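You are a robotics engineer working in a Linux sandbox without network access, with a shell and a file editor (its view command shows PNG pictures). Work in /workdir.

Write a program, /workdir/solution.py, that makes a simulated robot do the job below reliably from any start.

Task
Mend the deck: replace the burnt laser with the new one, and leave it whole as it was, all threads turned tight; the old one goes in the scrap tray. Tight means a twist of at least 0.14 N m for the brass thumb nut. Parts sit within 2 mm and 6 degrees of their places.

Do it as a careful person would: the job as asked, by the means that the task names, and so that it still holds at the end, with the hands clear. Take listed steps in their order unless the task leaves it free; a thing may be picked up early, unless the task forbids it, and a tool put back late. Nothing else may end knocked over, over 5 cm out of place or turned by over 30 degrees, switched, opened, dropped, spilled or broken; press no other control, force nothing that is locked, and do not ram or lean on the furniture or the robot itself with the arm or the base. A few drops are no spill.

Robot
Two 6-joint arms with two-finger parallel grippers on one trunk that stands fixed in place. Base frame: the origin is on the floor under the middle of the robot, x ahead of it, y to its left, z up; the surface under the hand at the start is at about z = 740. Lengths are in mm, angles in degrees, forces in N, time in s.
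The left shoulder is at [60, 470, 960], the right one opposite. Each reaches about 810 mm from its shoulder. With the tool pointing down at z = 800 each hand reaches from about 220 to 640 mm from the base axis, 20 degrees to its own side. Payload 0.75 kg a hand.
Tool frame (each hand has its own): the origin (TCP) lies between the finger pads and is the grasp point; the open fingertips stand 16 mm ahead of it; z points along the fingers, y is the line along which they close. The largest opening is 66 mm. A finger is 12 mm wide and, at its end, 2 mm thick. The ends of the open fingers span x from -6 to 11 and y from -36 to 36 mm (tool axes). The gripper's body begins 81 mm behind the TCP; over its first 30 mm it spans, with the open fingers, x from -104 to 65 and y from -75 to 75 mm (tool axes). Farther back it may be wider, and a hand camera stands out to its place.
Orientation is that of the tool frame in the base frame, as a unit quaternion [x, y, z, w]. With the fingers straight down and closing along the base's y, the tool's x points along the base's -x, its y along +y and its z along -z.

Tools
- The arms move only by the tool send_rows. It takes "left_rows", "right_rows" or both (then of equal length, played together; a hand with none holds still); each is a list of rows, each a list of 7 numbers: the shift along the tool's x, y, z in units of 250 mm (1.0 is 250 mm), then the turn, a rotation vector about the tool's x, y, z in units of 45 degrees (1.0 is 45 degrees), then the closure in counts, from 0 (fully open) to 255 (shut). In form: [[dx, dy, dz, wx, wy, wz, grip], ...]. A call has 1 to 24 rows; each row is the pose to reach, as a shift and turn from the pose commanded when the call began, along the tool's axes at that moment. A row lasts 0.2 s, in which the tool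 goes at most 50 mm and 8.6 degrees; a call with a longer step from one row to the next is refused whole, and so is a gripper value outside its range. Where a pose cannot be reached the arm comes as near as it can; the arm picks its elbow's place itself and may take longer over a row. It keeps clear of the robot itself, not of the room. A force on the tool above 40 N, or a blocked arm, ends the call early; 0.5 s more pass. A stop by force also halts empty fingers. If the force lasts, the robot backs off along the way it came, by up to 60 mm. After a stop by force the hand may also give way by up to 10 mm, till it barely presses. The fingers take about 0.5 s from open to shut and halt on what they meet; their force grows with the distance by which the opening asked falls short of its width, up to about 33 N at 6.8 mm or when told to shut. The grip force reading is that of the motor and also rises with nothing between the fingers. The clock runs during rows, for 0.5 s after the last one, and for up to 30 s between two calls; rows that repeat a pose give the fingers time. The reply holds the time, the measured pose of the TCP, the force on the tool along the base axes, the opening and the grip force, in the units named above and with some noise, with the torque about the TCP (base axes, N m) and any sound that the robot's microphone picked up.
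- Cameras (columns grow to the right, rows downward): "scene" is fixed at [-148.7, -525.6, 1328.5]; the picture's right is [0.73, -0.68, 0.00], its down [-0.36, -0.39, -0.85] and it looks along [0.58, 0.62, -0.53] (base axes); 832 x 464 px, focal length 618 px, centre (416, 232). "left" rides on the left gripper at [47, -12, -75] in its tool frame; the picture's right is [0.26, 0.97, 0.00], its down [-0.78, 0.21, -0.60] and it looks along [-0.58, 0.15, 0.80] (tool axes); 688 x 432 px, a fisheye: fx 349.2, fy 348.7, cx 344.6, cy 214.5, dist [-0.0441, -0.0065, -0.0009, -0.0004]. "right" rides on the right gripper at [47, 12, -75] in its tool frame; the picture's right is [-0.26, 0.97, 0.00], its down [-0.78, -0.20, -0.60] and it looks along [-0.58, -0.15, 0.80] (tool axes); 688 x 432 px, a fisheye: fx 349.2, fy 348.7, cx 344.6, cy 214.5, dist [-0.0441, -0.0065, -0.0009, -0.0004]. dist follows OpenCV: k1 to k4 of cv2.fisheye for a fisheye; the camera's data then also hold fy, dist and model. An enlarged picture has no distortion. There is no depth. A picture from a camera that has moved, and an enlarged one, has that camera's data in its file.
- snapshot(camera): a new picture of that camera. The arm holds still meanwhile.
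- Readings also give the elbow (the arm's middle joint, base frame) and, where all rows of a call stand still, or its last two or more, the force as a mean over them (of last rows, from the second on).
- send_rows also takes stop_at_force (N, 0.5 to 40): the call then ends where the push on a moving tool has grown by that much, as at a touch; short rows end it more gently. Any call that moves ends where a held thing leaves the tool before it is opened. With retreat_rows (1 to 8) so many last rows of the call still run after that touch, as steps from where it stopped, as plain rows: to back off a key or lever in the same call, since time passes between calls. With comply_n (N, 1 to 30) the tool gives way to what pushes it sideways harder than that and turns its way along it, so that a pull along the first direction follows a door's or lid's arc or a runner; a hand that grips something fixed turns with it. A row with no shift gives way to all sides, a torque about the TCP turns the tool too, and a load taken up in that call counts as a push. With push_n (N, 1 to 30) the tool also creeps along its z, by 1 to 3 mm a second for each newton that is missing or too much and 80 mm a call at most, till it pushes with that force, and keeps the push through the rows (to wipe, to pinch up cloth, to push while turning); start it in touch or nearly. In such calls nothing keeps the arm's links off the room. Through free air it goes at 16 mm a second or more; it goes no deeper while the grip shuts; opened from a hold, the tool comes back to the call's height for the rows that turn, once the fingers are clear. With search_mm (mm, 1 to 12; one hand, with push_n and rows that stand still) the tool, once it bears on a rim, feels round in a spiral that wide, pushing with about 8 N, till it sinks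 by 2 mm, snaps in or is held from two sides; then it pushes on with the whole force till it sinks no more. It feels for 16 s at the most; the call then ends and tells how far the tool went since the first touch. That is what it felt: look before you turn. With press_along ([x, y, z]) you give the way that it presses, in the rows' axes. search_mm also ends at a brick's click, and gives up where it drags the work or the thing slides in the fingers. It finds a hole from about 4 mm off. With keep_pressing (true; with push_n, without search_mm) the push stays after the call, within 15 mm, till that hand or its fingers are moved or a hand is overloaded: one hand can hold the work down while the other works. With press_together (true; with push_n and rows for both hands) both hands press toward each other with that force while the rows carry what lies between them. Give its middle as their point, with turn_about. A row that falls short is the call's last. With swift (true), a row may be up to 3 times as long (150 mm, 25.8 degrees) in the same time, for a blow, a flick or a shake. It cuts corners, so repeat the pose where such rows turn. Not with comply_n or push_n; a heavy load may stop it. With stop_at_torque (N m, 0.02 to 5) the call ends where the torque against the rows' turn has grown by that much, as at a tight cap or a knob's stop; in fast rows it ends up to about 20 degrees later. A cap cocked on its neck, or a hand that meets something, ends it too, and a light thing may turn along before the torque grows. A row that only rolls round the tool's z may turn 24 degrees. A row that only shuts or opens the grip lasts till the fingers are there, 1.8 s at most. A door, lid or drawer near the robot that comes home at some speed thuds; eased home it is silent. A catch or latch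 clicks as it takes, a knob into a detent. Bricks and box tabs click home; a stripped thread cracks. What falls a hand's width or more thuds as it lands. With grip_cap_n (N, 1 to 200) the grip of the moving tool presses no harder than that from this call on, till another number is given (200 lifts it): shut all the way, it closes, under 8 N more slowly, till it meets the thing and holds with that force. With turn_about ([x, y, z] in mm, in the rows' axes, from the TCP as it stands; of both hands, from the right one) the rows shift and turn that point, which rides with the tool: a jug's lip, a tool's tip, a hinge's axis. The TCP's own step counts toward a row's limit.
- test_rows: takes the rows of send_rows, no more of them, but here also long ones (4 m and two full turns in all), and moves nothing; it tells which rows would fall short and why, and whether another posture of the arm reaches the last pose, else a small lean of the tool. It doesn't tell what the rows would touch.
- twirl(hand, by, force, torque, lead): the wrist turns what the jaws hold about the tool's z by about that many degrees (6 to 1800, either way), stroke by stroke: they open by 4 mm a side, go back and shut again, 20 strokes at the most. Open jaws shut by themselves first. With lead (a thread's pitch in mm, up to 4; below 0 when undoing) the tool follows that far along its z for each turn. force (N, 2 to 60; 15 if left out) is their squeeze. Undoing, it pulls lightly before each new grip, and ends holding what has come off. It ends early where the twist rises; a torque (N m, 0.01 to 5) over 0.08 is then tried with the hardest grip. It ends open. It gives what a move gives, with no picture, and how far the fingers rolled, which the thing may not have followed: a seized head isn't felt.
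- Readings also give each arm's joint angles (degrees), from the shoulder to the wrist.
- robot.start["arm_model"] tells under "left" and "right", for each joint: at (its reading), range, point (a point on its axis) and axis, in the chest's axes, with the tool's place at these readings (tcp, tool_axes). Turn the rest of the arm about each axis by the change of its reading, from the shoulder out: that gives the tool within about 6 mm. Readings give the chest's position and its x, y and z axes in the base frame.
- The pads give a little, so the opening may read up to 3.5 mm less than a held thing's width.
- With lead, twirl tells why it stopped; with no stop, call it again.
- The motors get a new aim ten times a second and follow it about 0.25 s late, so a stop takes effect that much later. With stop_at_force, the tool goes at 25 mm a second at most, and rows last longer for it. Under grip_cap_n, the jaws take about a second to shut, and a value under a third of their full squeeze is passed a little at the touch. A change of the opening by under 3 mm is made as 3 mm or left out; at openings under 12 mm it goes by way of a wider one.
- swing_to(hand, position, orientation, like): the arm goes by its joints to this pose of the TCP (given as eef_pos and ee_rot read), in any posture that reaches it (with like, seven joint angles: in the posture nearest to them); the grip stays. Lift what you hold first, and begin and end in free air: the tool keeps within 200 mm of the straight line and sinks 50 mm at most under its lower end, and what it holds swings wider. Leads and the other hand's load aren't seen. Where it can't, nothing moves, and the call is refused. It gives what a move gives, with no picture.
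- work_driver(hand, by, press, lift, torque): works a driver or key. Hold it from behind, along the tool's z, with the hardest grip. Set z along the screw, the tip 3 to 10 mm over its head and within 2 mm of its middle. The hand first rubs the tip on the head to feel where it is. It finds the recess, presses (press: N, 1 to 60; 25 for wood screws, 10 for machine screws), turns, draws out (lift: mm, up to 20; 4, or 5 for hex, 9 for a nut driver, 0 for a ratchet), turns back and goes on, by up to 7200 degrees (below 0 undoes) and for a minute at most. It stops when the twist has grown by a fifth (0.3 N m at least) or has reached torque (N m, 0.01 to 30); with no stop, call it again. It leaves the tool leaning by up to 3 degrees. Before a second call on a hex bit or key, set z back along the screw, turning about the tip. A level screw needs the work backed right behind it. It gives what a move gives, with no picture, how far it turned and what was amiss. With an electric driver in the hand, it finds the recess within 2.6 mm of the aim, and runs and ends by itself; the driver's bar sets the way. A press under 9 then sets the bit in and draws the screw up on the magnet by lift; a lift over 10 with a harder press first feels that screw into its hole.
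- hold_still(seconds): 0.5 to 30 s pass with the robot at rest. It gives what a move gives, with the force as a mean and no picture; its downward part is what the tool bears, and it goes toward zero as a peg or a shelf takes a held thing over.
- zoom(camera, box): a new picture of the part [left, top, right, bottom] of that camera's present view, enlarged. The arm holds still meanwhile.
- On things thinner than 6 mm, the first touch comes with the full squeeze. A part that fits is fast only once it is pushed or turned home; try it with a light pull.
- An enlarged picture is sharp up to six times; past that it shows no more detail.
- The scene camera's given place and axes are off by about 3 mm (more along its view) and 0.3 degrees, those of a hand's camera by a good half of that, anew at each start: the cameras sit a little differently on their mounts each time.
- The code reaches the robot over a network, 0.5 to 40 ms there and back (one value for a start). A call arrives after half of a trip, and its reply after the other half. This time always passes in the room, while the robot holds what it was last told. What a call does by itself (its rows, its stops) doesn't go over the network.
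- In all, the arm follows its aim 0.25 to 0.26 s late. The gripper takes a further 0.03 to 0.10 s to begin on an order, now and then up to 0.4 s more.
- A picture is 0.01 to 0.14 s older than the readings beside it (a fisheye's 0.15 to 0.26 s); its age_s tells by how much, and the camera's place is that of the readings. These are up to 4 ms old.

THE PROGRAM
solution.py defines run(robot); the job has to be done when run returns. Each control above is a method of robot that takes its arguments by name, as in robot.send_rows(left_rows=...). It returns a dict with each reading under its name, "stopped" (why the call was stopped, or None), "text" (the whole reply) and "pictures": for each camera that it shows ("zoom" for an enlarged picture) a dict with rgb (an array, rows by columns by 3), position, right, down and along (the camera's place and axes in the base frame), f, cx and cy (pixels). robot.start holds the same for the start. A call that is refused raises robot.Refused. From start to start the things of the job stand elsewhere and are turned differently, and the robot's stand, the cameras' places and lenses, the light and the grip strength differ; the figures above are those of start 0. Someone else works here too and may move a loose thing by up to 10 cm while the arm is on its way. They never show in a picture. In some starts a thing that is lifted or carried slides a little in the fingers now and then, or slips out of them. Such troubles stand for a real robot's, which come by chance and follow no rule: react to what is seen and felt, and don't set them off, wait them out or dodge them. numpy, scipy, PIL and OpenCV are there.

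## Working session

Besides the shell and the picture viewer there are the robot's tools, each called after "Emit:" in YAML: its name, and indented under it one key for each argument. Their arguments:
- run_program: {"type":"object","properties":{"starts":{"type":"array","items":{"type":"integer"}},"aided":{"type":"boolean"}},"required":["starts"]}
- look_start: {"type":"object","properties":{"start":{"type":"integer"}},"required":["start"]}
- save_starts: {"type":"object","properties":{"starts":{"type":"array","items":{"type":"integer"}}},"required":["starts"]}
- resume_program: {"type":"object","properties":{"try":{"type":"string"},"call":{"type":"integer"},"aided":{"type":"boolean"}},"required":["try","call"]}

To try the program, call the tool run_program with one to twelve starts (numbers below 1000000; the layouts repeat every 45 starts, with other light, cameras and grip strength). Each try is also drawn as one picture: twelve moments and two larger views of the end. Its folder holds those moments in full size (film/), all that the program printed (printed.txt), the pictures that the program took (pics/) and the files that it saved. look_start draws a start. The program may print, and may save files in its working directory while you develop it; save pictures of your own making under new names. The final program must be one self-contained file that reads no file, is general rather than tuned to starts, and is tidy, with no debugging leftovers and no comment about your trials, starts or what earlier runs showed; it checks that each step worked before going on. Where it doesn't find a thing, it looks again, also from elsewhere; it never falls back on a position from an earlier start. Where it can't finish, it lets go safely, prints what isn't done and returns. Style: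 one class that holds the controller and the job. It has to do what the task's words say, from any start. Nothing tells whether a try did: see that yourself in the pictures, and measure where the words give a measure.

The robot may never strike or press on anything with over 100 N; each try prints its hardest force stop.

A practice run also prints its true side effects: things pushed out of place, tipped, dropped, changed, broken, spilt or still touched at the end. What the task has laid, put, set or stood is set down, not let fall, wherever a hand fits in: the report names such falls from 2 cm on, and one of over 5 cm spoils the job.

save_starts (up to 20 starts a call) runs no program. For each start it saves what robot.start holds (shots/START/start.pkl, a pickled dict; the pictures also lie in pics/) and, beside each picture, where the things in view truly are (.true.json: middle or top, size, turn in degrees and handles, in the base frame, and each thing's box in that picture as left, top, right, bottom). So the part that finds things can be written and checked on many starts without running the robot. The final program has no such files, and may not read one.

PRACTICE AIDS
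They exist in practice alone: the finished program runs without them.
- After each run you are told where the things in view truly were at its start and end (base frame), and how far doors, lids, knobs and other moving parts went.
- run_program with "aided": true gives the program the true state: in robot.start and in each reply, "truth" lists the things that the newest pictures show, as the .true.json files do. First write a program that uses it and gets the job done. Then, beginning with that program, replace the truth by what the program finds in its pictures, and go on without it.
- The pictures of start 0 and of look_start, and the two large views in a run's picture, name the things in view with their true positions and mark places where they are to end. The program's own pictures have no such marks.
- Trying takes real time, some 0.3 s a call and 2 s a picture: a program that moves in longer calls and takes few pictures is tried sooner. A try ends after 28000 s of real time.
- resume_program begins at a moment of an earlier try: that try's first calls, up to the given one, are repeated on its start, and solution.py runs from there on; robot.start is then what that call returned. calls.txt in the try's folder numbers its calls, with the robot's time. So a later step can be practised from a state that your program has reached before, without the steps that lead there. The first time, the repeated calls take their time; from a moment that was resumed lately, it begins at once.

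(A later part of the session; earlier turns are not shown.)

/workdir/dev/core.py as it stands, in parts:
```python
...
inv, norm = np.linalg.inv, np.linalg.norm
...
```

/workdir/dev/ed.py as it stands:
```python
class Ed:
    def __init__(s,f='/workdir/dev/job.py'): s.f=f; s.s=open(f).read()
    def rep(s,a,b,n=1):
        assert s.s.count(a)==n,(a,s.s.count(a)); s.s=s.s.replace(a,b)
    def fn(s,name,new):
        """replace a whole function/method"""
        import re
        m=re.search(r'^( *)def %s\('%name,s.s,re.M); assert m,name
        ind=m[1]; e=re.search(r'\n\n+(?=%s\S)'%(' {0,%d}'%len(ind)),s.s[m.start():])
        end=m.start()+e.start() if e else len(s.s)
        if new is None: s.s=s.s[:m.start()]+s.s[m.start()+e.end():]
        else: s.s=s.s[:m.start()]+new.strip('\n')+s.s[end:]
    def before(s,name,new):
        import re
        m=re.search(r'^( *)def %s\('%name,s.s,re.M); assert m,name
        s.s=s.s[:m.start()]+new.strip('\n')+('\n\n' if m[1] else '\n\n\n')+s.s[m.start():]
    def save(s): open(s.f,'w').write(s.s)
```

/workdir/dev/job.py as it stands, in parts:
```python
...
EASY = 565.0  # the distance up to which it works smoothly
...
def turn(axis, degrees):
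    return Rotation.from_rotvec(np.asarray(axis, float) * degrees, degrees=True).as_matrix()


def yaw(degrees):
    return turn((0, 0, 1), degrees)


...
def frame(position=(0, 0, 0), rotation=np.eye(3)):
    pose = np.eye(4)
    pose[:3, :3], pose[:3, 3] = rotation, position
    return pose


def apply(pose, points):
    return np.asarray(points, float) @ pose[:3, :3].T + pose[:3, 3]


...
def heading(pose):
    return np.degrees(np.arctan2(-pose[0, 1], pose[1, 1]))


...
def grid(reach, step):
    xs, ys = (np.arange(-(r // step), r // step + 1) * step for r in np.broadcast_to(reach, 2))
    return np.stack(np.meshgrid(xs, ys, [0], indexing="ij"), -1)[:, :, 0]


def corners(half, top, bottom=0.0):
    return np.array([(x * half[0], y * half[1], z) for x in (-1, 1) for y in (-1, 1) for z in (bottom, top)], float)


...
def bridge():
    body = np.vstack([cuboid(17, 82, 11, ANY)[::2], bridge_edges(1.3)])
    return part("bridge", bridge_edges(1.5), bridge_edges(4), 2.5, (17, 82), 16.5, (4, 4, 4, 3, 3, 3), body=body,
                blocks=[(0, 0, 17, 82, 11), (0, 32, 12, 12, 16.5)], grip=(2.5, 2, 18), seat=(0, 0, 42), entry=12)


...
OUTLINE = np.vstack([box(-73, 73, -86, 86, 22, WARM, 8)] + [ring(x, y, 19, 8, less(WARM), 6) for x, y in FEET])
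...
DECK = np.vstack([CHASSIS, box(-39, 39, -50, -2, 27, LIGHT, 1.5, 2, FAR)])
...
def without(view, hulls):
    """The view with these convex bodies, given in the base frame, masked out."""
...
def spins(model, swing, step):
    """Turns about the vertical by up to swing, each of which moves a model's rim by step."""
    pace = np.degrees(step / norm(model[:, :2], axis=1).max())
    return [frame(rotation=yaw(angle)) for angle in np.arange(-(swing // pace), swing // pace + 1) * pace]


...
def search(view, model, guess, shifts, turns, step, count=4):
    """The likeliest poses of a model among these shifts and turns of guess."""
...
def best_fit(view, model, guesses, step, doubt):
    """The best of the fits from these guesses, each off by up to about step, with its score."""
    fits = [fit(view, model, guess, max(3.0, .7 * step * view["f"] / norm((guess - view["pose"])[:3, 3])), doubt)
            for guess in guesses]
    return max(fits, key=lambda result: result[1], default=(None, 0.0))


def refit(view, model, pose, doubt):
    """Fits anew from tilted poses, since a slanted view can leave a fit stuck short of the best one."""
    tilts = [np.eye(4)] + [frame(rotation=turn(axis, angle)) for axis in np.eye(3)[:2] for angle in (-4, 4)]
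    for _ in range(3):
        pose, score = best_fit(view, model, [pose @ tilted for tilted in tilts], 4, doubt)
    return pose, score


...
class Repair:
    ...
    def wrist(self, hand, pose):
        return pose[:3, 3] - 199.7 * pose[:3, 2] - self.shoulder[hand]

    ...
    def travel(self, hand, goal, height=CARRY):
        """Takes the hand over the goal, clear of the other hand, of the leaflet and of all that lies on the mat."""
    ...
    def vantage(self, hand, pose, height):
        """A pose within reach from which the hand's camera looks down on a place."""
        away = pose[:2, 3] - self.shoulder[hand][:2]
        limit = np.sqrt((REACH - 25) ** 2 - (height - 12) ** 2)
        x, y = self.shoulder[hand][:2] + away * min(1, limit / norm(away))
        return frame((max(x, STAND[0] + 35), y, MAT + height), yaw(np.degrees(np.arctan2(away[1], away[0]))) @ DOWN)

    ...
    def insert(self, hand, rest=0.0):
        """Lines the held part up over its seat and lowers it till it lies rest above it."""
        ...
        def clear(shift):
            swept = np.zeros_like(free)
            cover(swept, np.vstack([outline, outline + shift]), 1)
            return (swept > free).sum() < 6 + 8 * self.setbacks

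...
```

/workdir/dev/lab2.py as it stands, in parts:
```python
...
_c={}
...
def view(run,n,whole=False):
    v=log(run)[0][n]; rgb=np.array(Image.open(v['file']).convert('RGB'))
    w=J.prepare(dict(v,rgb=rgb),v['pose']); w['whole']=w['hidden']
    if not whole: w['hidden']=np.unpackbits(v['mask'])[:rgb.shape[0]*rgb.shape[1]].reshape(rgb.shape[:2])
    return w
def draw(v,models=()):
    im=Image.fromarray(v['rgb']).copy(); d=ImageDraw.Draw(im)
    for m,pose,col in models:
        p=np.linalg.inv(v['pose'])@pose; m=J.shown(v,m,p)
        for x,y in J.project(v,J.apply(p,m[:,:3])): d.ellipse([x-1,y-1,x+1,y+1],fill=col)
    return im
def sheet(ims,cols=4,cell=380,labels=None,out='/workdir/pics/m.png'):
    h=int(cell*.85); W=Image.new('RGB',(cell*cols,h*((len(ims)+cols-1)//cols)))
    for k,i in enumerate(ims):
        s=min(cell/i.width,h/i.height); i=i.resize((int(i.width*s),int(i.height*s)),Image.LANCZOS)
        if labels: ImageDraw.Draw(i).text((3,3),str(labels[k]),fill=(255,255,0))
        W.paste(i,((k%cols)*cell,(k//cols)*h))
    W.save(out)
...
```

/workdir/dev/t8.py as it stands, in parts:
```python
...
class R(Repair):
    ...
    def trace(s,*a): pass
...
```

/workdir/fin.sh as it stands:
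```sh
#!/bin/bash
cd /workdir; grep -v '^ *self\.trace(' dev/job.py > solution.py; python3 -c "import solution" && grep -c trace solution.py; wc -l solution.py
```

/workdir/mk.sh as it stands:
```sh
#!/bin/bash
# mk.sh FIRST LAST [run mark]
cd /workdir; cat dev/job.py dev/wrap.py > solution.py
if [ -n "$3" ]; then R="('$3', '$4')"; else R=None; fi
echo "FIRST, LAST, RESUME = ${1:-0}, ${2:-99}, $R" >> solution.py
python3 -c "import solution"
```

View /workdir/runs/061_start185/film.png

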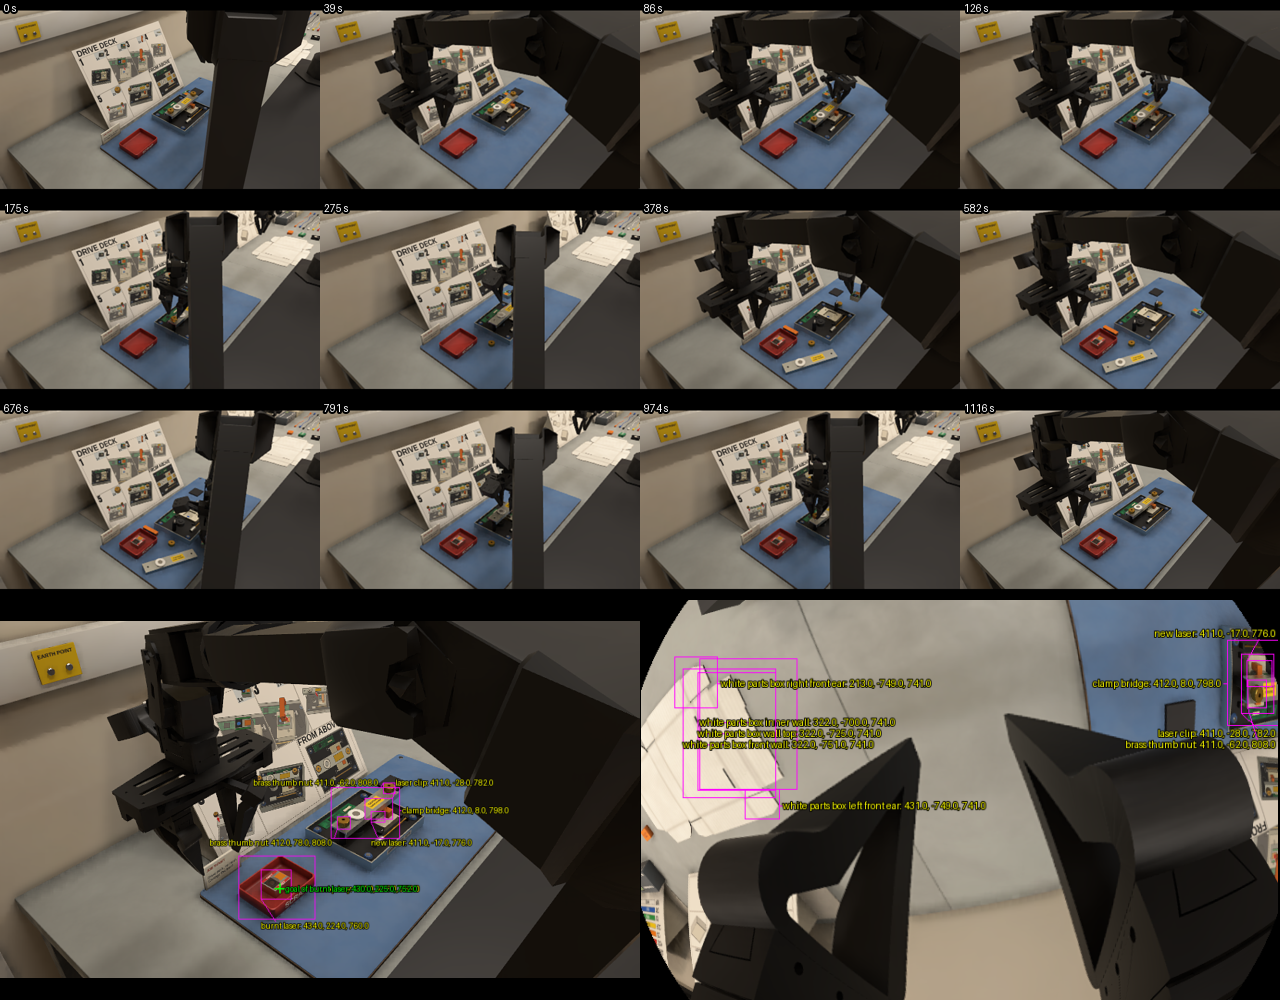

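```bash
cd /workdir; cat > dev/t9.py <<'E'
import sys,glob,re,time; sys.path.insert(0,'/workdir/dev')
import lab2, job as J, numpy as np
from job import *
np.set_printoptions(precision=1,suppress=True)
B=bridge()
def refit2(view, model, pose, doubt):
    nudges = [frame(rotation=turn(axis, 4)) for axis in np.eye(3)[:2]] + [frame(12 * axis) for axis in np.eye(3)[:2]]
    for _ in range(3):
        pose, score = best_fit(view, model, [pose @ n for n in (np.eye(4), *nudges, *map(inv, nudges))], 5, doubt)
    return pose, score
for f in sorted(glob.glob('/workdir/runs/0[456]*/trace.txt')):
    r=f.split('/')[-2]
    for l in open(f):
        m=re.search(r'#(\d+) deck (\w+) 115 (\S+)',l)
        if m and int(m[1])<60:
            try: v=lab2.view(r,int(m[1]))
            except Exception as e: continue
            g=v['deck']; v=without(v,[apply(g@frame(B.seat),corners(np.add(B.half,1),B.top))])
            d=(10,10,10,4,4,4)
            G=search(v,OUTLINE,g,grid(115,5),spins(OUTLINE,30,5),5,12)
            p,s=best_fit(v,DECK,G[:4]+[g],8,d)
            pb,sb=best_fit(v,DECK,G+[g],8,d)
            R=[refit(v,DECK,p,d),refit(v,DECK,pb,d),refit2(v,DECK,p,d),refit2(v,DECK,pb,d)]
            sc=[x[1] for x in R]
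            if max(sc)-min(sc)>.02 or min(sc)<.62: print(r,m[2],m[3],'%.2f %.2f >'%(s,sb),np.array(sc)*100,[round(norm((x[0]-R[np.argmax(sc)][0])[:3,3]),1) for x in R])
    lab2._c.clear()
E
python3 dev/t9.py | sed 's/np.float64//g'
```

```text
061_start175 left 0.47 0.46 0.46 > [46.5 46.5 46.7 46.7] [(0.4), (0.4), (0.0), (0.0)]
061_start175 left 0.46 0.45 0.45 > [46.3 46.3 46.  46. ] [(0.0), (0.0), (1.2), (1.2)]
061_start175 left 0.46 0.46 0.46 > [46.3 46.3 46.5 46.5] [(1.0), (1.0), (0.0), (0.0)]
061_start175 left 0.47 0.45 0.45 > [47.  47.  47.2 47.2] [(0.3), (0.3), (0.0), (0.0)]
061_start175 left 0.47 0.47 0.47 > [47.2 47.2 47.1 47.1] [(0.0), (0.0), (0.1), (0.1)]
```

```bash
cd /workdir; cat > dev/t10.py <<'E'
import sys,glob,re,time; sys.path.insert(0,'/workdir/dev')
import lab2, job as J, numpy as np
from job import *
np.set_printoptions(precision=1,suppress=True)
B=bridge(); ims=[]
r='061_start175'
for n in (9,49):
    v=lab2.view(r,n); g=v['deck']; v=without(v,[apply(g@frame(B.seat),corners(np.add(B.half,1),B.top))]); d=(10,10,10,4,4,4)
    G=search(v,OUTLINE,g,grid(115,5),spins(OUTLINE,30,5),5,12)
    for x in G:
        p,s=best_fit(v,DECK,[x],8,d); p2,s2=refit(v,DECK,p,d); print(n,(inv(g)@x)[:3,3],heading(inv(g)@x).round(1),'%.2f %.2f'%(s,s2),(inv(g)@p2)[:3,3])
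    p,s=best_fit(v,DECK,G[:4]+[g],8,d); p,s=refit(v,DECK,p,d)
    v2=dict(v,rgb=(v['rgb']*(1-.5*v['hidden'][...,None])).astype(np.uint8))
    ims.append(lab2.draw(v2,[(DECK,p,(255,255,0))]))
lab2.sheet(ims,2,800)
E
python3 dev/t10.py
```

```text
9 [ -0. -20.   0.] 5.2 0.40 0.54 [  3.5 -29.9 -11.2]
9 [ -0. -45.   0.] 2.6 0.46 0.47 [ -0.7 -46.6  -1.7]
9 [-15. -15.   0.] -10.4 0.26 0.28 [ -8.9 -21.9  -5. ]
9 [-0. -0.  0.] 5.2 0.28 0.39 [ -3.6 -13.5   1.2]
9 [-15. -30.   0.] -7.8 0.23 0.44 [-12.7 -28.6   5.7]
9 [ -0. -30.   0.] -2.6 0.43 0.69 [ -8.1 -27.2   9. ]
9 [-30. -25.   0.] 0.0 0.25 0.29 [-28.  -19.9  -2.7]
9 [   5. -110.    0.] 2.6 0.22 0.25 [   4.2 -112.    -0.5]
9 [ -40. -115.    0.] 10.4 0.16 0.24 [ -37.9 -114.     2.7]
9 [ -20. -115.    0.] -20.8 0.18 0.19 [ -18.8 -111.7    1.5]
9 [ -0. -75.   0.] 2.6 0.27 0.27 [ -4.1 -74.7   4.7]
9 [ -30. -110.    0.] -10.4 0.17 0.21 [ -25.9 -113.4   -3.7]
49 [  0. -25.   0.] 2.6 0.58 0.68 [ -7.8 -27.3   9.3]
49 [ -0. -45.   0.] 2.6 0.44 0.46 [  0.1 -47.8  -2.4]
49 [-0.  0.  0.] 5.2 0.28 0.39 [ -3.  -14.1   0.8]
49 [-15. -30.   0.] -7.8 0.22 0.43 [-13.7 -28.    7.1]
49 [-15. -15.   0.] -10.4 0.26 0.27 [-11.3 -20.5  -2.9]
49 [-30. -25.   0.] 0.0 0.23 0.35 [-31.1 -28.    7.4]
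49 [   5. -100.    0.] 0.0 0.23 0.23 [   2.5 -100.2   -0.9]
49 [ -25. -115.    0.] -7.8 0.20 0.20 [ -24.8 -114.2   -4. ]
49 [  5. -75.   0.] 2.6 0.25 0.30 [ -1.5 -76.6  -2. ]
49 [  0. -15.   0.] 10.4 0.37 0.53 [  4.  -30.1 -11.1]
49 [ -40. -115.    0.] 10.4 0.17 0.25 [ -36.7 -113.9    3.1]
49 [ -15. -110.    0.] -20.8 0.18 0.18 [ -14.6 -115.5   -3.8]
```

View /workdir/pics/m.png

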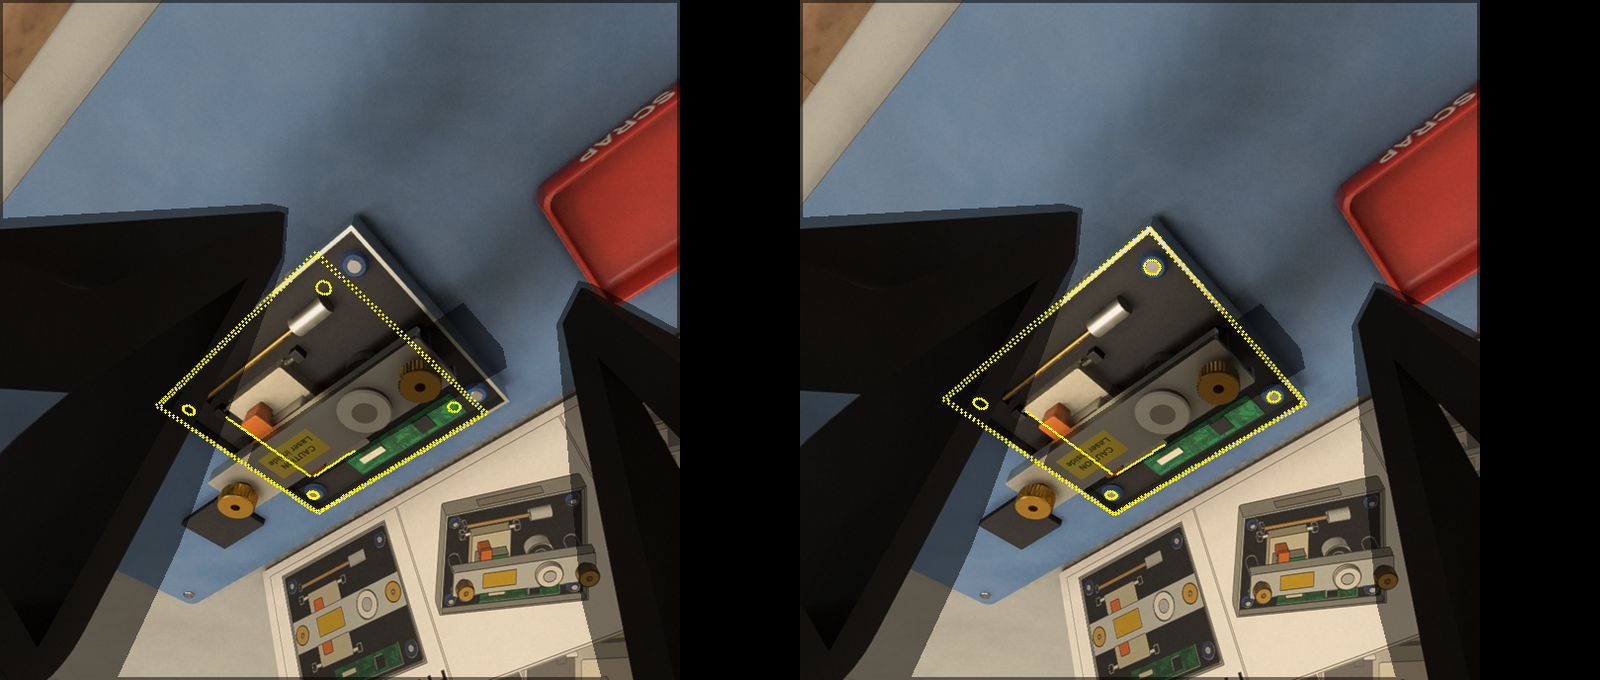

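```bash
cd /workdir; python3 - <<'E'
import sys; sys.path.insert(0,'dev')
from ed import Ed
e=Ed()
e.fn('refit','''
def thorough_fit(view, model, guesses, step, doubt):
    """Like best_fit, but each fit is begun anew from tilted poses, since a slanted view can leave it stuck."""
    tilts = [np.eye(4)] + [frame(rotation=turn(axis, angle)) for axis in np.eye(3)[:2] for angle in (-4, 4)]
    fits = [best_fit(view, model, [guess], step, doubt) for guess in guesses]
    for _ in range(3):
        fits = [best_fit(view, model, [pose @ tilted for tilted in tilts], step / 2, doubt) for pose, _ in fits]
    return max(fits, key=lambda result: result[1])
''')
e.rep('''        narrow, wide = (8, 3, 4, (5, 5, 5, 1, 1, 2), .45), (115, 30, 5, (10, 10, 10, 4, 4, 4), .5)
        for reach, swing, step, doubt, least in (narrow, wide) if hand in self.sighted else (wide,):
''','''        narrow = 8, 3, 4, 4, best_fit, (5, 5, 5, 1, 1, 2), .45
        wide = 115, 30, 5, 8, thorough_fit, (10, 10, 10, 4, 4, 4), .52
        for reach, swing, step, count, refine, doubt, least in (narrow, wide) if hand in self.sighted else (wide,):
''')
e.rep('''spins(OUTLINE, swing, step), step)
            pose, score = best_fit(view, DECK, guesses + [self.deck], step + 3, doubt)
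            if reach == wide[0]:
                pose, score = refit(view, DECK, pose, doubt)
''','''spins(OUTLINE, swing, step), step, count)
            pose, score = refine(view, DECK, guesses + [self.deck], step + 3, doubt)
''')
e.rep('''            pose = self.vantage(hand, self.deck, 170)
            self.travel(hand, pose, 170)
''','''            swing = self.random.uniform(-25, 25) if self.setbacks else 0
            self.travel(hand, self.vantage(hand, self.deck, 170) @ frame(rotation=yaw(swing)), 170)
''')
e.rep('''                choices.append((cost + urge * (hand != wanted), hand, inv(place) @ pose))
''','''                strain = .6 * max(norm(self.wrist(hand, pose)) - EASY, 0)
                choices.append((cost + strain + urge * (hand != wanted), hand, inv(place) @ pose))
''')
e.save()
E
cat > dev/t9.py <<'E'
import sys,glob,re,time; sys.path.insert(0,'/workdir/dev')
import lab2, job as J, numpy as np
from job import *
np.set_printoptions(precision=1,suppress=True)
B=bridge(); S=[]
for f in sorted(glob.glob('/workdir/runs/0[456]*/trace.txt')):
    r=f.split('/')[-2]
    for l in open(f):
        m=re.search(r'#(\d+) deck (\w+) 115 (\S+)',l)
        if m and int(m[1])<60:
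            try: v=lab2.view(r,int(m[1]))
            except Exception as e: continue
            g=v['deck']; v=without(v,[apply(g@frame(B.seat),corners(np.add(B.half,1),B.top))])
            d=(10,10,10,4,4,4)
            G=search(v,OUTLINE,g,grid(115,5),spins(OUTLINE,30,5),5,8)
            p,s=best_fit(v,DECK,G[:4]+[g],8,d); t=time.time()
            p2,s2=thorough_fit(v,DECK,G+[g],8,d); S.append(s2)
            if norm((p-p2)[:3,3])>2 or s2<.62: print(r,m[2],m[3],'%.2f > %.2f'%(s,s2),(inv(p)@p2)[:3,3],'%.1f'%(time.time()-t))
    lab2._c.clear()
print(len(S),np.percentile(S,[0,5,50,100])*100)
E
python3 dev/t9.py | sed 's/np.float64//g'
```

```text
047_start40 left 0.47 0.47 > 0.73 [-5.  16.5  8.7] 0.9
051_start44 left 0.7 0.70 > 0.71 [-0.9  0.3  2.3] 0.9
056_start98 left 0.55 0.55 > 0.74 [ 5.4 -2.1 -3.3] 0.8
058_start143 left 0.54 0.54 > 0.71 [ 5.2 -2.3 -3.6] 0.8
060_start151 left 0.6 0.60 > 0.77 [-3.7  0.9  7.5] 0.9
060_start154 left 0.44 0.44 > 0.68 [ 3.  -7.4 -4.2] 0.9
060_start154 left 0.62 0.62 > 0.68 [ 1.8 -0.9 -2.3] 0.9
060_start188 left 0.55 0.55 > 0.75 [ 5.  -1.9 -3.1] 0.9
061_start175 left 0.47 0.46 > 0.69 [-4.9 17.9  9. ] 0.9
061_start175 left 0.46 0.45 > 0.69 [-4.8 17.6  8.7] 0.9
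061_start175 left 0.46 0.46 > 0.69 [-5.  18.1  9.2] 0.9
061_start175 left 0.47 0.45 > 0.69 [-5.  18.2  9.5] 0.8
061_start175 left 0.47 0.47 > 0.58 [-1.2 15.9  1. ] 0.9
061_start175 left 0.68 0.58 > 0.68 [-3.7  1.   7.7] 0.8
061_start188 left 0.75 0.55 > 0.75 [ 5.  -1.9 -3.2] 0.9
109 [58.2 65.4 73.4 83.1]
```

```bash
cd /workdir; python3 - <<'E'
import sys; sys.path.insert(0,'dev')
from ed import Ed
e=Ed()
e.rep('''    for _ in range(3):
        fits = [best_fit''','''    for _ in range(4):
        fits = [best_fit''')
e.save()
E
./fin.sh; awk 'length>120' solution.py; cp solution.py dev/final_b.py; ./mk.sh 0 99
```

```text
3
1674 solution.py
```

Emit:
run_program:
  starts: [220,190,191,192,198,200,201,203,205,207,208,209]
  aided: true

```text
start 220: the program ran to its end; ended at 803 s after 654 calls; force stops 0; side effects: none; picture: runs/062_start220/film.png
truly, at the start (base frame, mm): new laser middle [404.0, -219.0, 756.0], turned 94.0 degrees; clamp bridge middle [465.0, -90.0, 798.0], turned -90.0 degrees; laser clip middle [465.0, -126.0, 782.0], turned -90.0 degrees; brass thumb nut middle [465.0, -20.0, 808.0], turned -90.0 degrees; brass thumb nut middle [465.0, -160.0, 808.0], turned -90.0 degrees; burnt laser middle [465.0, -116.0, 776.0], turned -90.0 degrees; scrap tray top [480.0, 125.0, 752.0], turned -90.0 degrees; scrap tray middle [480.0, 125.0, 759.0], turned -90.0 degrees; blue job tray middle [425.0, -90.0, 767.0], turned -90.0 degrees; drive deck chassis middle [465.0, -90.0, 779.0], turned -90.0 degrees; leaflet middle [680.0, -90.0, 873.0], turned -90.0 degrees
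truly, at the end (base frame, mm): new laser middle [454.0, -109.0, 776.0], turned -90.0 degrees; clamp bridge middle [454.0, -83.0, 798.0], turned -90.0 degrees; laser clip middle [454.0, -119.0, 782.0], turned -90.0 degrees; brass thumb nut middle [454.0, -13.0, 808.0], turned -19.0 degrees; brass thumb nut middle [455.0, -153.0, 808.0], turned -7.0 degrees; burnt laser middle [479.0, 125.0, 760.0], turned -89.0 degrees; scrap tray top [480.0, 125.0, 752.0], turned -90.0 degrees; scrap tray middle [480.0, 125.0, 759.0], turned -90.0 degrees; blue job tray middle [425.0, -90.0, 767.0], turned -90.0 degrees; drive deck chassis middle [454.0, -83.0, 779.0], turned -90.0 degrees
506 s: the right nut did not enter its seat
The deck is mended.

start 190: the program ran to its end; ended at 1272 s after 849 calls; force stops 0; side effects: none; picture: runs/062_start190/film.png
truly, at the start (base frame, mm): new laser middle [377.0, -204.0, 756.0], turned 44.0 degrees; clamp bridge middle [415.0, 10.0, 798.0], turned -90.0 degrees; laser clip middle [415.0, -26.0, 782.0], turned -90.0 degrees; brass thumb nut middle [415.0, 80.0, 808.0], turned -90.0 degrees; brass thumb nut middle [415.0, -60.0, 808.0], turned -90.0 degrees; burnt laser middle [415.0, -16.0, 776.0], turned -90.0 degrees; scrap tray top [430.0, 225.0, 752.0], turned -90.0 degrees; drive deck chassis middle [415.0, 10.0, 779.0], turned -90.0 degrees; blue job tray middle [375.0, 10.0, 767.0], turned -90.0 degrees; scrap tray middle [430.0, 225.0, 759.0], turned -90.0 degrees; leaflet middle [630.0, 10.0, 873.0], turned -90.0 degrees
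truly, at the end (base frame, mm): new laser middle [406.0, -24.0, 776.0], turned -91.0 degrees; clamp bridge middle [407.0, 1.0, 798.0], turned -91.0 degrees; laser clip middle [406.0, -34.0, 782.0], turned -91.0 degrees; brass thumb nut middle [408.0, 72.0, 808.0], turned 102.0 degrees; brass thumb nut middle [406.0, -68.0, 808.0], turned -11.0 degrees; burnt laser middle [431.0, 224.0, 760.0], turned -100.0 degrees; scrap tray top [430.0, 225.0, 752.0], turned -90.0 degrees; scrap tray middle [430.0, 225.0, 759.0], turned -90.0 degrees; white parts box inner wall middle [322.0, -700.0, 741.0], turned to 0.0 degrees (shut 90.0, open 0.0); white parts box wall top middle [322.0, -725.0, 741.0], turned to -0.0 degrees (shut 90.0, open 0.0); white parts box front wall middle [322.0, -751.0, 741.0], turned to -0.0 degrees (shut 90.0, open 0.0); white parts box left front ear middle [431.0, -749.0, 741.0], turned to -0.0 degrees (shut 90.0, open 0.0); white parts box right front ear middle [213.0, -749.0, 741.0], turned to -0.0 degrees (shut 90.0, open 0.0)
truly, parts that move: white parts box inner wall turns from 90 (shut) to 0 (open) degrees: 0 at the start, 0 to 0 on the way, 0 at the end; white parts box wall top turns from 90 (shut) to 0 (open) degrees: -0 at the start, -0 to -0 on the way, -0 at the end; white parts box front wall turns from 90 (shut) to 0 (open) degrees: -0 at the start, -0 to -0 on the way, -0 at the end; white parts box left front ear turns from 90 (shut) to 0 (open) degrees: -0 at the start, -0 to -0 on the way, -0 at the end; white parts box right front ear turns from 90 (shut) to 0 (open) degrees: -0 at the start, -0 to -0 on the way, -0 at the end
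263 s: the left nut slipped from the left hand
681 s: the burnt laser slipped from the left hand
The deck is mended.

start 191: the program ran to its end; ended at 762 s after 606 calls; force stops 0; side effects: none; picture: runs/062_start191/film.png
truly, at the start (base frame, mm): new laser middle [354.0, -201.0, 756.0], turned 102.0 degrees; clamp bridge middle [365.0, -40.0, 798.0], turned -90.0 degrees; laser clip middle [365.0, -76.0, 782.0], turned -90.0 degrees; brass thumb nut middle [365.0, 30.0, 808.0], turned -90.0 degrees; brass thumb nut middle [365.0, -110.0, 808.0], turned -90.0 degrees; burnt laser middle [365.0, -66.0, 776.0], turned -90.0 degrees; scrap tray top [358.0, 110.0, 752.0], turned 14.0 degrees; scrap tray middle [358.0, 110.0, 759.0], turned 14.0 degrees; drive deck chassis middle [365.0, -40.0, 779.0], turned -90.0 degrees; blue job tray middle [325.0, -40.0, 767.0], turned -90.0 degrees; leaflet middle [580.0, -40.0, 873.0], turned -90.0 degrees
truly, at the end (base frame, mm): new laser middle [362.0, -64.0, 776.0], turned -91.0 degrees; clamp bridge middle [362.0, -38.0, 798.0], turned -91.0 degrees; laser clip middle [362.0, -74.0, 782.0], turned -91.0 degrees; brass thumb nut middle [364.0, 32.0, 808.0], turned -19.0 degrees; brass thumb nut middle [361.0, -108.0, 808.0], turned 1.0 degrees; burnt laser middle [359.0, 109.0, 760.0], turned -90.0 degrees; scrap tray top [358.0, 110.0, 752.0], turned 14.0 degrees; scrap tray middle [358.0, 110.0, 759.0], turned 14.0 degrees; drive deck chassis middle [363.0, -38.0, 779.0], turned -91.0 degrees; blue job tray middle [325.0, -40.0, 767.0], turned -90.0 degrees; white parts box inner wall middle [272.0, -750.0, 741.0], turned to 0.0 degrees (shut 90.0, open 0.0)
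truly, parts that move: white parts box inner wall turns from 90 (shut) to 0 (open) degrees: 0 at the start, 0 to 0 on the way, 0 at the end; white parts box wall top turns from 90 (shut) to 0 (open) degrees: -0 at the start, -0 to -0 on the way, -0 at the end
The deck is mended.

start 192: the program ran to its end; ended at 827 s after 698 calls; force stops 0; side effects: none; picture: runs/062_start192/film.png
truly, at the start (base frame, mm): new laser middle [427.0, -299.0, 756.0], turned -164.0 degrees; clamp bridge middle [415.0, -40.0, 798.0], turned -90.0 degrees; laser clip middle [415.0, -76.0, 782.0], turned -90.0 degrees; brass thumb nut middle [415.0, 30.0, 808.0], turned -90.0 degrees; brass thumb nut middle [415.0, -110.0, 808.0], turned -90.0 degrees; burnt laser middle [415.0, -66.0, 776.0], turned -90.0 degrees; scrap tray top [402.0, 116.0, 752.0], turned -17.0 degrees; drive deck chassis middle [415.0, -40.0, 779.0], turned -90.0 degrees; scrap tray middle [402.0, 116.0, 759.0], turned -17.0 degrees; blue job tray middle [375.0, -40.0, 767.0], turned -90.0 degrees; leaflet middle [630.0, -40.0, 873.0], turned -90.0 degrees
truly, at the end (base frame, mm): new laser middle [413.0, -65.0, 776.0], turned -89.0 degrees; clamp bridge middle [413.0, -39.0, 798.0], turned -89.0 degrees; laser clip middle [414.0, -75.0, 782.0], turned -89.0 degrees; brass thumb nut middle [412.0, 31.0, 808.0], turned 1.0 degrees; brass thumb nut middle [414.0, -109.0, 808.0], turned -13.0 degrees; burnt laser middle [402.0, 115.0, 760.0], turned -88.0 degrees; scrap tray top [402.0, 116.0, 752.0], turned -17.0 degrees; scrap tray middle [402.0, 116.0, 759.0], turned -17.0 degrees; white parts box inner wall middle [322.0, -750.0, 741.0], turned to 0.0 degrees (shut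 90.0, open 0.0); drive deck chassis middle [413.0, -39.0, 779.0], turned -89.0 degrees; blue job tray middle [375.0, -40.0, 767.0], turned -90.0 degrees; white parts box wall top middle [322.0, -775.0, 741.0], turned to -0.0 degrees (shut 90.0, open 0.0)
truly, parts that move: white parts box inner wall turns from 90 (shut) to 0 (open) degrees: 0 at the start, 0 to 0 on the way, 0 at the end; white parts box wall top turns from 90 (shut) to 0 (open) degrees: -0 at the start, -0 to -0 on the way, -0 at the end
515 s: the right nut did not enter its seat
537 s: the right nut did not enter its seat
The deck is mended.

start 198: the program ran to its end; ended at 916 s after 674 calls; force stops 0; side effects: none; picture: runs/062_start198/film.png
truly, at the start (base frame, mm): new laser middle [444.0, -351.0, 756.0], turned 155.0 degrees; clamp bridge middle [415.0, -90.0, 798.0], turned -90.0 degrees; laser clip middle [415.0, -126.0, 782.0], turned -90.0 degrees; brass thumb nut middle [415.0, -20.0, 808.0], turned -90.0 degrees; brass thumb nut middle [415.0, -160.0, 808.0], turned -90.0 degrees; burnt laser middle [415.0, -116.0, 776.0], turned -90.0 degrees; scrap tray top [430.0, 125.0, 752.0], turned -90.0 degrees; scrap tray middle [430.0, 125.0, 759.0], turned -90.0 degrees; blue job tray middle [375.0, -90.0, 767.0], turned -90.0 degrees; drive deck chassis middle [415.0, -90.0, 779.0], turned -90.0 degrees; leaflet middle [630.0, -90.0, 873.0], turned -90.0 degrees
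truly, at the end (base frame, mm): new laser middle [414.0, -118.0, 776.0], turned -90.0 degrees; clamp bridge middle [414.0, -93.0, 798.0], turned -90.0 degrees; laser clip middle [414.0, -128.0, 782.0], turned -90.0 degrees; brass thumb nut middle [415.0, -22.0, 808.0], turned -11.0 degrees; brass thumb nut middle [414.0, -162.0, 808.0], turned -11.0 degrees; burnt laser middle [430.0, 124.0, 760.0], turned -89.0 degrees; scrap tray top [430.0, 125.0, 752.0], turned -90.0 degrees; scrap tray middle [430.0, 125.0, 759.0], turned -90.0 degrees; drive deck chassis middle [414.0, -92.0, 779.0], turned -90.0 degrees; blue job tray middle [375.0, -90.0, 767.0], turned -90.0 degrees
351 s: the burnt laser is not where it was
The deck is mended.

start 200: the program ran to its end; ended at 808 s after 642 calls; force stops 0; side effects: none; picture: runs/062_start200/film.png
truly, at the start (base frame, mm): new laser middle [441.0, -220.0, 761.0], turned 106.0 degrees; clamp bridge middle [365.0, -40.0, 798.0], turned -90.0 degrees; laser clip middle [365.0, -76.0, 782.0], turned -90.0 degrees; brass thumb nut middle [365.0, 30.0, 808.0], turned -90.0 degrees; brass thumb nut middle [365.0, -110.0, 808.0], turned -90.0 degrees; burnt laser middle [365.0, -66.0, 776.0], turned -90.0 degrees; scrap tray top [380.0, 175.0, 752.0], turned -90.0 degrees; drive deck chassis middle [365.0, -40.0, 779.0], turned -90.0 degrees; scrap tray middle [380.0, 175.0, 759.0], turned -90.0 degrees; blue job tray middle [325.0, -40.0, 767.0], turned -90.0 degrees; leaflet middle [580.0, -40.0, 873.0], turned -90.0 degrees
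truly, at the end (base frame, mm): new laser middle [369.0, -70.0, 776.0], turned -91.0 degrees; clamp bridge middle [369.0, -44.0, 798.0], turned -91.0 degrees; laser clip middle [369.0, -80.0, 782.0], turned -91.0 degrees; brass thumb nut middle [371.0, 26.0, 808.0], turned -16.0 degrees; brass thumb nut middle [368.0, -114.0, 808.0], turned -15.0 degrees; burnt laser middle [379.0, 176.0, 760.0], turned -91.0 degrees; scrap tray top [380.0, 175.0, 752.0], turned -90.0 degrees; scrap tray middle [380.0, 175.0, 759.0], turned -90.0 degrees; drive deck chassis middle [370.0, -44.0, 779.0], turned -91.0 degrees; white parts box inner wall middle [272.0, -750.0, 741.0], turned to 0.0 degrees (shut 90.0, open 0.0); blue job tray middle [325.0, -40.0, 767.0], turned -90.0 degrees
truly, parts that move: white parts box inner wall turns from 90 (shut) to 0 (open) degrees: 0 at the start, 0 to 0 on the way, 0 at the end; white parts box wall top turns from 90 (shut) to 0 (open) degrees: -0 at the start, -0 to -0 on the way, -0 at the end
The deck is mended.

start 201: the program ran to its end; ended at 788 s after 636 calls; force stops 0; side effects: none; picture: runs/062_start201/film.png
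truly, at the start (base frame, mm): new laser middle [391.0, -219.0, 762.0], turned -22.0 degrees; clamp bridge middle [365.0, -40.0, 798.0], turned -90.0 degrees; laser clip middle [365.0, -76.0, 782.0], turned -90.0 degrees; brass thumb nut middle [365.0, 30.0, 808.0], turned -90.0 degrees; brass thumb nut middle [365.0, -110.0, 808.0], turned -90.0 degrees; burnt laser middle [365.0, -66.0, 776.0], turned -90.0 degrees; scrap tray top [380.0, 175.0, 752.0], turned -90.0 degrees; scrap tray middle [380.0, 175.0, 759.0], turned -90.0 degrees; drive deck chassis middle [365.0, -40.0, 779.0], turned -90.0 degrees; blue job tray middle [325.0, -40.0, 767.0], turned -90.0 degrees; leaflet middle [580.0, -40.0, 873.0], turned -90.0 degrees
truly, at the end (base frame, mm): new laser middle [365.0, -68.0, 776.0], turned -91.0 degrees; clamp bridge middle [366.0, -42.0, 798.0], turned -91.0 degrees; laser clip middle [365.0, -78.0, 782.0], turned -91.0 degrees; brass thumb nut middle [366.0, 28.0, 808.0], turned -16.0 degrees; brass thumb nut middle [365.0, -112.0, 808.0], turned -20.0 degrees; burnt laser middle [381.0, 174.0, 760.0], turned -89.0 degrees; scrap tray top [380.0, 175.0, 752.0], turned -90.0 degrees; scrap tray middle [380.0, 175.0, 759.0], turned -90.0 degrees; drive deck chassis middle [366.0, -42.0, 779.0], turned -91.0 degrees; blue job tray middle [325.0, -40.0, 767.0], turned -90.0 degrees; white parts box inner wall middle [272.0, -750.0, 741.0], turned to 0.0 degrees (shut 90.0, open 0.0)
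truly, parts that move: white parts box inner wall turns from 90 (shut) to 0 (open) degrees: 0 at the start, 0 to 0 on the way, 0 at the end; white parts box wall top turns from 90 (shut) to 0 (open) degrees: -0 at the start, -0 to -0 on the way, -0 at the end
The deck is mended.

start 203: the program ran to its end; ended at 6612 s after 1435 calls; force stops 0; side effects: none; picture: runs/062_start203/film.png
truly, at the start (base frame, mm): new laser middle [410.0, -320.0, 756.0], turned 123.0 degrees; clamp bridge middle [365.0, -90.0, 798.0], turned -90.0 degrees; laser clip middle [365.0, -126.0, 782.0], turned -90.0 degrees; brass thumb nut middle [365.0, -20.0, 808.0], turned -90.0 degrees; brass thumb nut middle [365.0, -160.0, 808.0], turned -90.0 degrees; burnt laser middle [365.0, -116.0, 776.0], turned -90.0 degrees; scrap tray top [388.0, 73.0, 752.0], turned -80.0 degrees; scrap tray middle [388.0, 73.0, 759.0], turned -80.0 degrees; drive deck chassis middle [365.0, -90.0, 779.0], turned -90.0 degrees; blue job tray middle [325.0, -90.0, 767.0], turned -90.0 degrees; leaflet middle [585.0, -77.0, 873.0], turned -90.0 degrees
truly, at the end (base frame, mm): new laser middle [410.0, -320.0, 756.0], turned 123.0 degrees; clamp bridge middle [340.0, -300.0, 756.0], turned -90.0 degrees; laser clip middle [288.0, -287.0, 755.0], turned 180.0 degrees; brass thumb nut middle [289.0, -212.0, 755.0], turned 25.0 degrees; brass thumb nut middle [401.0, -206.0, 755.0], turned 16.0 degrees; burnt laser middle [388.0, 73.0, 768.0], turned 166.0 degrees; scrap tray top [388.0, 73.0, 752.0], turned -80.0 degrees; drive deck chassis middle [360.0, -95.0, 779.0], turned -90.0 degrees; blue job tray middle [325.0, -90.0, 767.0], turned -90.0 degrees; scrap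 tray middle [388.0, 73.0, 759.0], turned -80.0 degrees; leaflet middle [585.0, -77.0, 873.0], turned -90.0 degrees
truly, parts that move: white parts box inner wall turns from 90 (shut) to 0 (open) degrees: 0 at the start, 0 to 0 on the way, 0 at the end
367 s: the burnt laser slipped from the left hand
1950 s: the burnt laser is not to be seen
2716 s: the burnt laser is not to be seen
3524 s: the burnt laser is not to be seen
4270 s: the burnt laser is not to be seen
5026 s: the burnt laser is not to be seen
5802 s: the burnt laser is not to be seen
6572 s: the burnt laser is not to be seen
Not done: put the burnt laser in the scrap tray; fit the new laser; fit the clip; fit the bridge; fasten the right nut; fasten the left nut; push the deck back

start 205: the program ran to its end; ended at 815 s after 642 calls; force stops 0; side effects: none; picture: runs/062_start205/film.png
truly, at the start (base frame, mm): new laser middle [385.0, -220.0, 756.0], turned -180.0 degrees; clamp bridge middle [365.0, 10.0, 798.0], turned -90.0 degrees; laser clip middle [365.0, -26.0, 782.0], turned -90.0 degrees; brass thumb nut middle [365.0, 80.0, 808.0], turned -90.0 degrees; brass thumb nut middle [365.0, -60.0, 808.0], turned -90.0 degrees; burnt laser middle [365.0, -16.0, 776.0], turned -90.0 degrees; scrap tray top [330.0, 171.0, 752.0], turned -157.0 degrees; scrap tray middle [330.0, 171.0, 759.0], turned -157.0 degrees; drive deck chassis middle [365.0, 10.0, 779.0], turned -90.0 degrees; blue job tray middle [325.0, 10.0, 767.0], turned -90.0 degrees; leaflet middle [580.0, 10.0, 873.0], turned -90.0 degrees
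truly, at the end (base frame, mm): new laser middle [364.0, -13.0, 776.0], turned -89.0 degrees; clamp bridge middle [363.0, 14.0, 798.0], turned -89.0 degrees; laser clip middle [364.0, -23.0, 782.0], turned -89.0 degrees; brass thumb nut middle [362.0, 83.0, 808.0], turned -12.0 degrees; brass thumb nut middle [365.0, -57.0, 808.0], turned -15.0 degrees; burnt laser middle [332.0, 170.0, 760.0], turned -90.0 degrees; scrap tray top [330.0, 171.0, 752.0], turned -157.0 degrees; scrap tray middle [330.0, 171.0, 759.0], turned -157.0 degrees; white parts box inner wall middle [272.0, -700.0, 741.0], turned to 0.0 degrees (shut 90.0, open 0.0); white parts box wall top middle [272.0, -725.0, 741.0], turned to -0.0 degrees (shut 90.0, open 0.0); white parts box left front ear middle [381.0, -749.0, 741.0], turned to -0.0 degrees (shut 90.0, open 0.0); white parts box front wall middle [272.0, -751.0, 741.0], turned to -0.0 degrees (shut 90.0, open 0.0)
truly, parts that move: white parts box inner wall turns from 90 (shut) to 0 (open) degrees: 0 at the start, 0 to 0 on the way, 0 at the end; white parts box wall top turns from 90 (shut) to 0 (open) degrees: -0 at the start, -0 to -0 on the way, -0 at the end; white parts box left front ear turns from 90 (shut) to 0 (open) degrees: -0 at the start, -0 to -0 on the way, -0 at the end; white parts box front wall turns from 90 (shut) to 0 (open) degrees: -0 at the start, -0 to -0 on the way, -0 at the end
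The deck is mended.

start 207: the program ran to its end; ended at 843 s after 669 calls; force stops 0; side effects: none; picture: runs/062_start207/film.png
truly, at the start (base frame, mm): new laser middle [379.0, -283.0, 756.0], turned 24.0 degrees; clamp bridge middle [415.0, -90.0, 798.0], turned -90.0 degrees; laser clip middle [415.0, -126.0, 782.0], turned -90.0 degrees; brass thumb nut middle [415.0, -20.0, 808.0], turned -90.0 degrees; brass thumb nut middle [415.0, -160.0, 808.0], turned -90.0 degrees; burnt laser middle [415.0, -116.0, 776.0], turned -90.0 degrees; scrap tray top [430.0, 125.0, 752.0], turned -90.0 degrees; scrap tray middle [430.0, 125.0, 759.0], turned -90.0 degrees; drive deck chassis middle [415.0, -90.0, 779.0], turned -90.0 degrees; blue job tray middle [375.0, -90.0, 767.0], turned -90.0 degrees; leaflet middle [630.0, -90.0, 873.0], turned -90.0 degrees
truly, at the end (base frame, mm): new laser middle [412.0, -119.0, 776.0], turned -90.0 degrees; clamp bridge middle [412.0, -93.0, 798.0], turned -90.0 degrees; laser clip middle [412.0, -130.0, 782.0], turned -90.0 degrees; brass thumb nut middle [412.0, -24.0, 808.0], turned 2.0 degrees; brass thumb nut middle [413.0, -164.0, 808.0], turned -21.0 degrees; burnt laser middle [432.0, 125.0, 760.0], turned -88.0 degrees; scrap tray top [430.0, 125.0, 752.0], turned -90.0 degrees; scrap tray middle [430.0, 125.0, 759.0], turned -90.0 degrees; drive deck chassis middle [412.0, -94.0, 779.0], turned -90.0 degrees; blue job tray middle [375.0, -90.0, 767.0], turned -90.0 degrees
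The deck is mended.

start 208: the program ran to its end; ended at 781 s after 635 calls; force stops 0; side effects: none; picture: runs/062_start208/film.png
truly, at the start (base frame, mm): new laser middle [424.0, -299.0, 760.0], turned -105.0 degrees; clamp bridge middle [365.0, -90.0, 798.0], turned -90.0 degrees; laser clip middle [365.0, -126.0, 782.0], turned -90.0 degrees; brass thumb nut middle [365.0, -20.0, 808.0], turned -90.0 degrees; brass thumb nut middle [365.0, -160.0, 808.0], turned -90.0 degrees; burnt laser middle [365.0, -116.0, 776.0], turned -90.0 degrees; scrap tray top [380.0, 125.0, 752.0], turned -90.0 degrees; scrap tray middle [380.0, 125.0, 759.0], turned -90.0 degrees; drive deck chassis middle [365.0, -90.0, 779.0], turned -90.0 degrees; blue job tray middle [325.0, -90.0, 767.0], turned -90.0 degrees; leaflet middle [580.0, -90.0, 873.0], turned -90.0 degrees
truly, at the end (base frame, mm): new laser middle [362.0, -119.0, 776.0], turned -90.0 degrees; clamp bridge middle [362.0, -93.0, 798.0], turned -89.0 degrees; laser clip middle [362.0, -129.0, 782.0], turned -90.0 degrees; brass thumb nut middle [361.0, -23.0, 808.0], turned -8.0 degrees; brass thumb nut middle [362.0, -163.0, 808.0], turned -9.0 degrees; burnt laser middle [381.0, 126.0, 760.0], turned -89.0 degrees; scrap tray top [380.0, 125.0, 752.0], turned -90.0 degrees; scrap tray middle [380.0, 125.0, 759.0], turned -90.0 degrees; drive deck chassis middle [362.0, -93.0, 779.0], turned -90.0 degrees; blue job tray middle [325.0, -90.0, 767.0], turned -90.0 degrees; leaflet middle [580.0, -90.0, 873.0], turned -90.0 degrees
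The deck is mended.

start 209: the program ran to its end; ended at 828 s after 434 calls; force stops 0; side effects: none; picture: runs/062_start209/film.png
truly, at the start (base frame, mm): new laser middle [417.0, -248.0, 756.0], turned 176.0 degrees; clamp bridge middle [365.0, 10.0, 798.0], turned -90.0 degrees; laser clip middle [365.0, -26.0, 782.0], turned -90.0 degrees; brass thumb nut middle [365.0, 80.0, 808.0], turned -90.0 degrees; brass thumb nut middle [365.0, -60.0, 808.0], turned -90.0 degrees; burnt laser middle [365.0, -16.0, 776.0], turned -90.0 degrees; scrap tray top [380.0, 225.0, 752.0], turned -90.0 degrees; drive deck chassis middle [365.0, 10.0, 779.0], turned -90.0 degrees; blue job tray middle [325.0, 10.0, 767.0], turned -90.0 degrees; leaflet middle [583.0, -44.0, 873.0], turned -89.0 degrees; scrap tray middle [380.0, 225.0, 759.0], turned -90.0 degrees
truly, at the end (base frame, mm): new laser middle [364.0, -14.0, 776.0], turned -89.0 degrees; clamp bridge middle [204.0, 196.0, 756.0], turned -86.0 degrees; laser clip middle [365.0, -24.0, 782.0], turned -89.0 degrees; brass thumb nut middle [386.0, 127.0, 755.0], turned 12.0 degrees; brass thumb nut middle [346.0, -112.0, 755.0], turned 26.0 degrees; burnt laser middle [382.0, 223.0, 760.0], turned -89.0 degrees; scrap tray top [380.0, 225.0, 752.0], turned -90.0 degrees; scrap tray middle [380.0, 225.0, 759.0], turned -90.0 degrees; white parts box inner wall middle [272.0, -700.0, 741.0], turned to 0.0 degrees (shut 90.0, open 0.0); white parts box wall top middle [272.0, -725.0, 741.0], turned to -0.0 degrees (shut 90.0, open 0.0); white parts box left front ear middle [381.0, -749.0, 741.0], turned to -0.0 degrees (shut 90.0, open 0.0); white parts box front wall middle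 [272.0, -751.0, 741.0], turned to -0.0 degrees (shut 90.0, open 0.0)
truly, parts that move: white parts box inner wall turns from 90 (shut) to 0 (open) degrees: 0 at the start, 0 to 0 on the way, 0 at the end; white parts box wall top turns from 90 (shut) to 0 (open) degrees: -0 at the start, -0 to -0 on the way, -0 at the end; white parts box left front ear turns from 90 (shut) to 0 (open) degrees: -0 at the start, -0 to -0 on the way, -0 at the end; white parts box front wall turns from 90 (shut) to 0 (open) degrees: -0 at the start, -0 to -0 on the way, -0 at the end
439 s: the bridge is not where it was
537 s: the bridge is out of reach
579 s: the bridge is out of reach
623 s: the bridge is out of reach
666 s: the bridge is out of reach
710 s: the bridge is out of reach
754 s: the bridge is out of reach
797 s: the bridge is out of reach
Not done: fit the bridge; fasten the right nut; fasten the left nut; push the deck back
```

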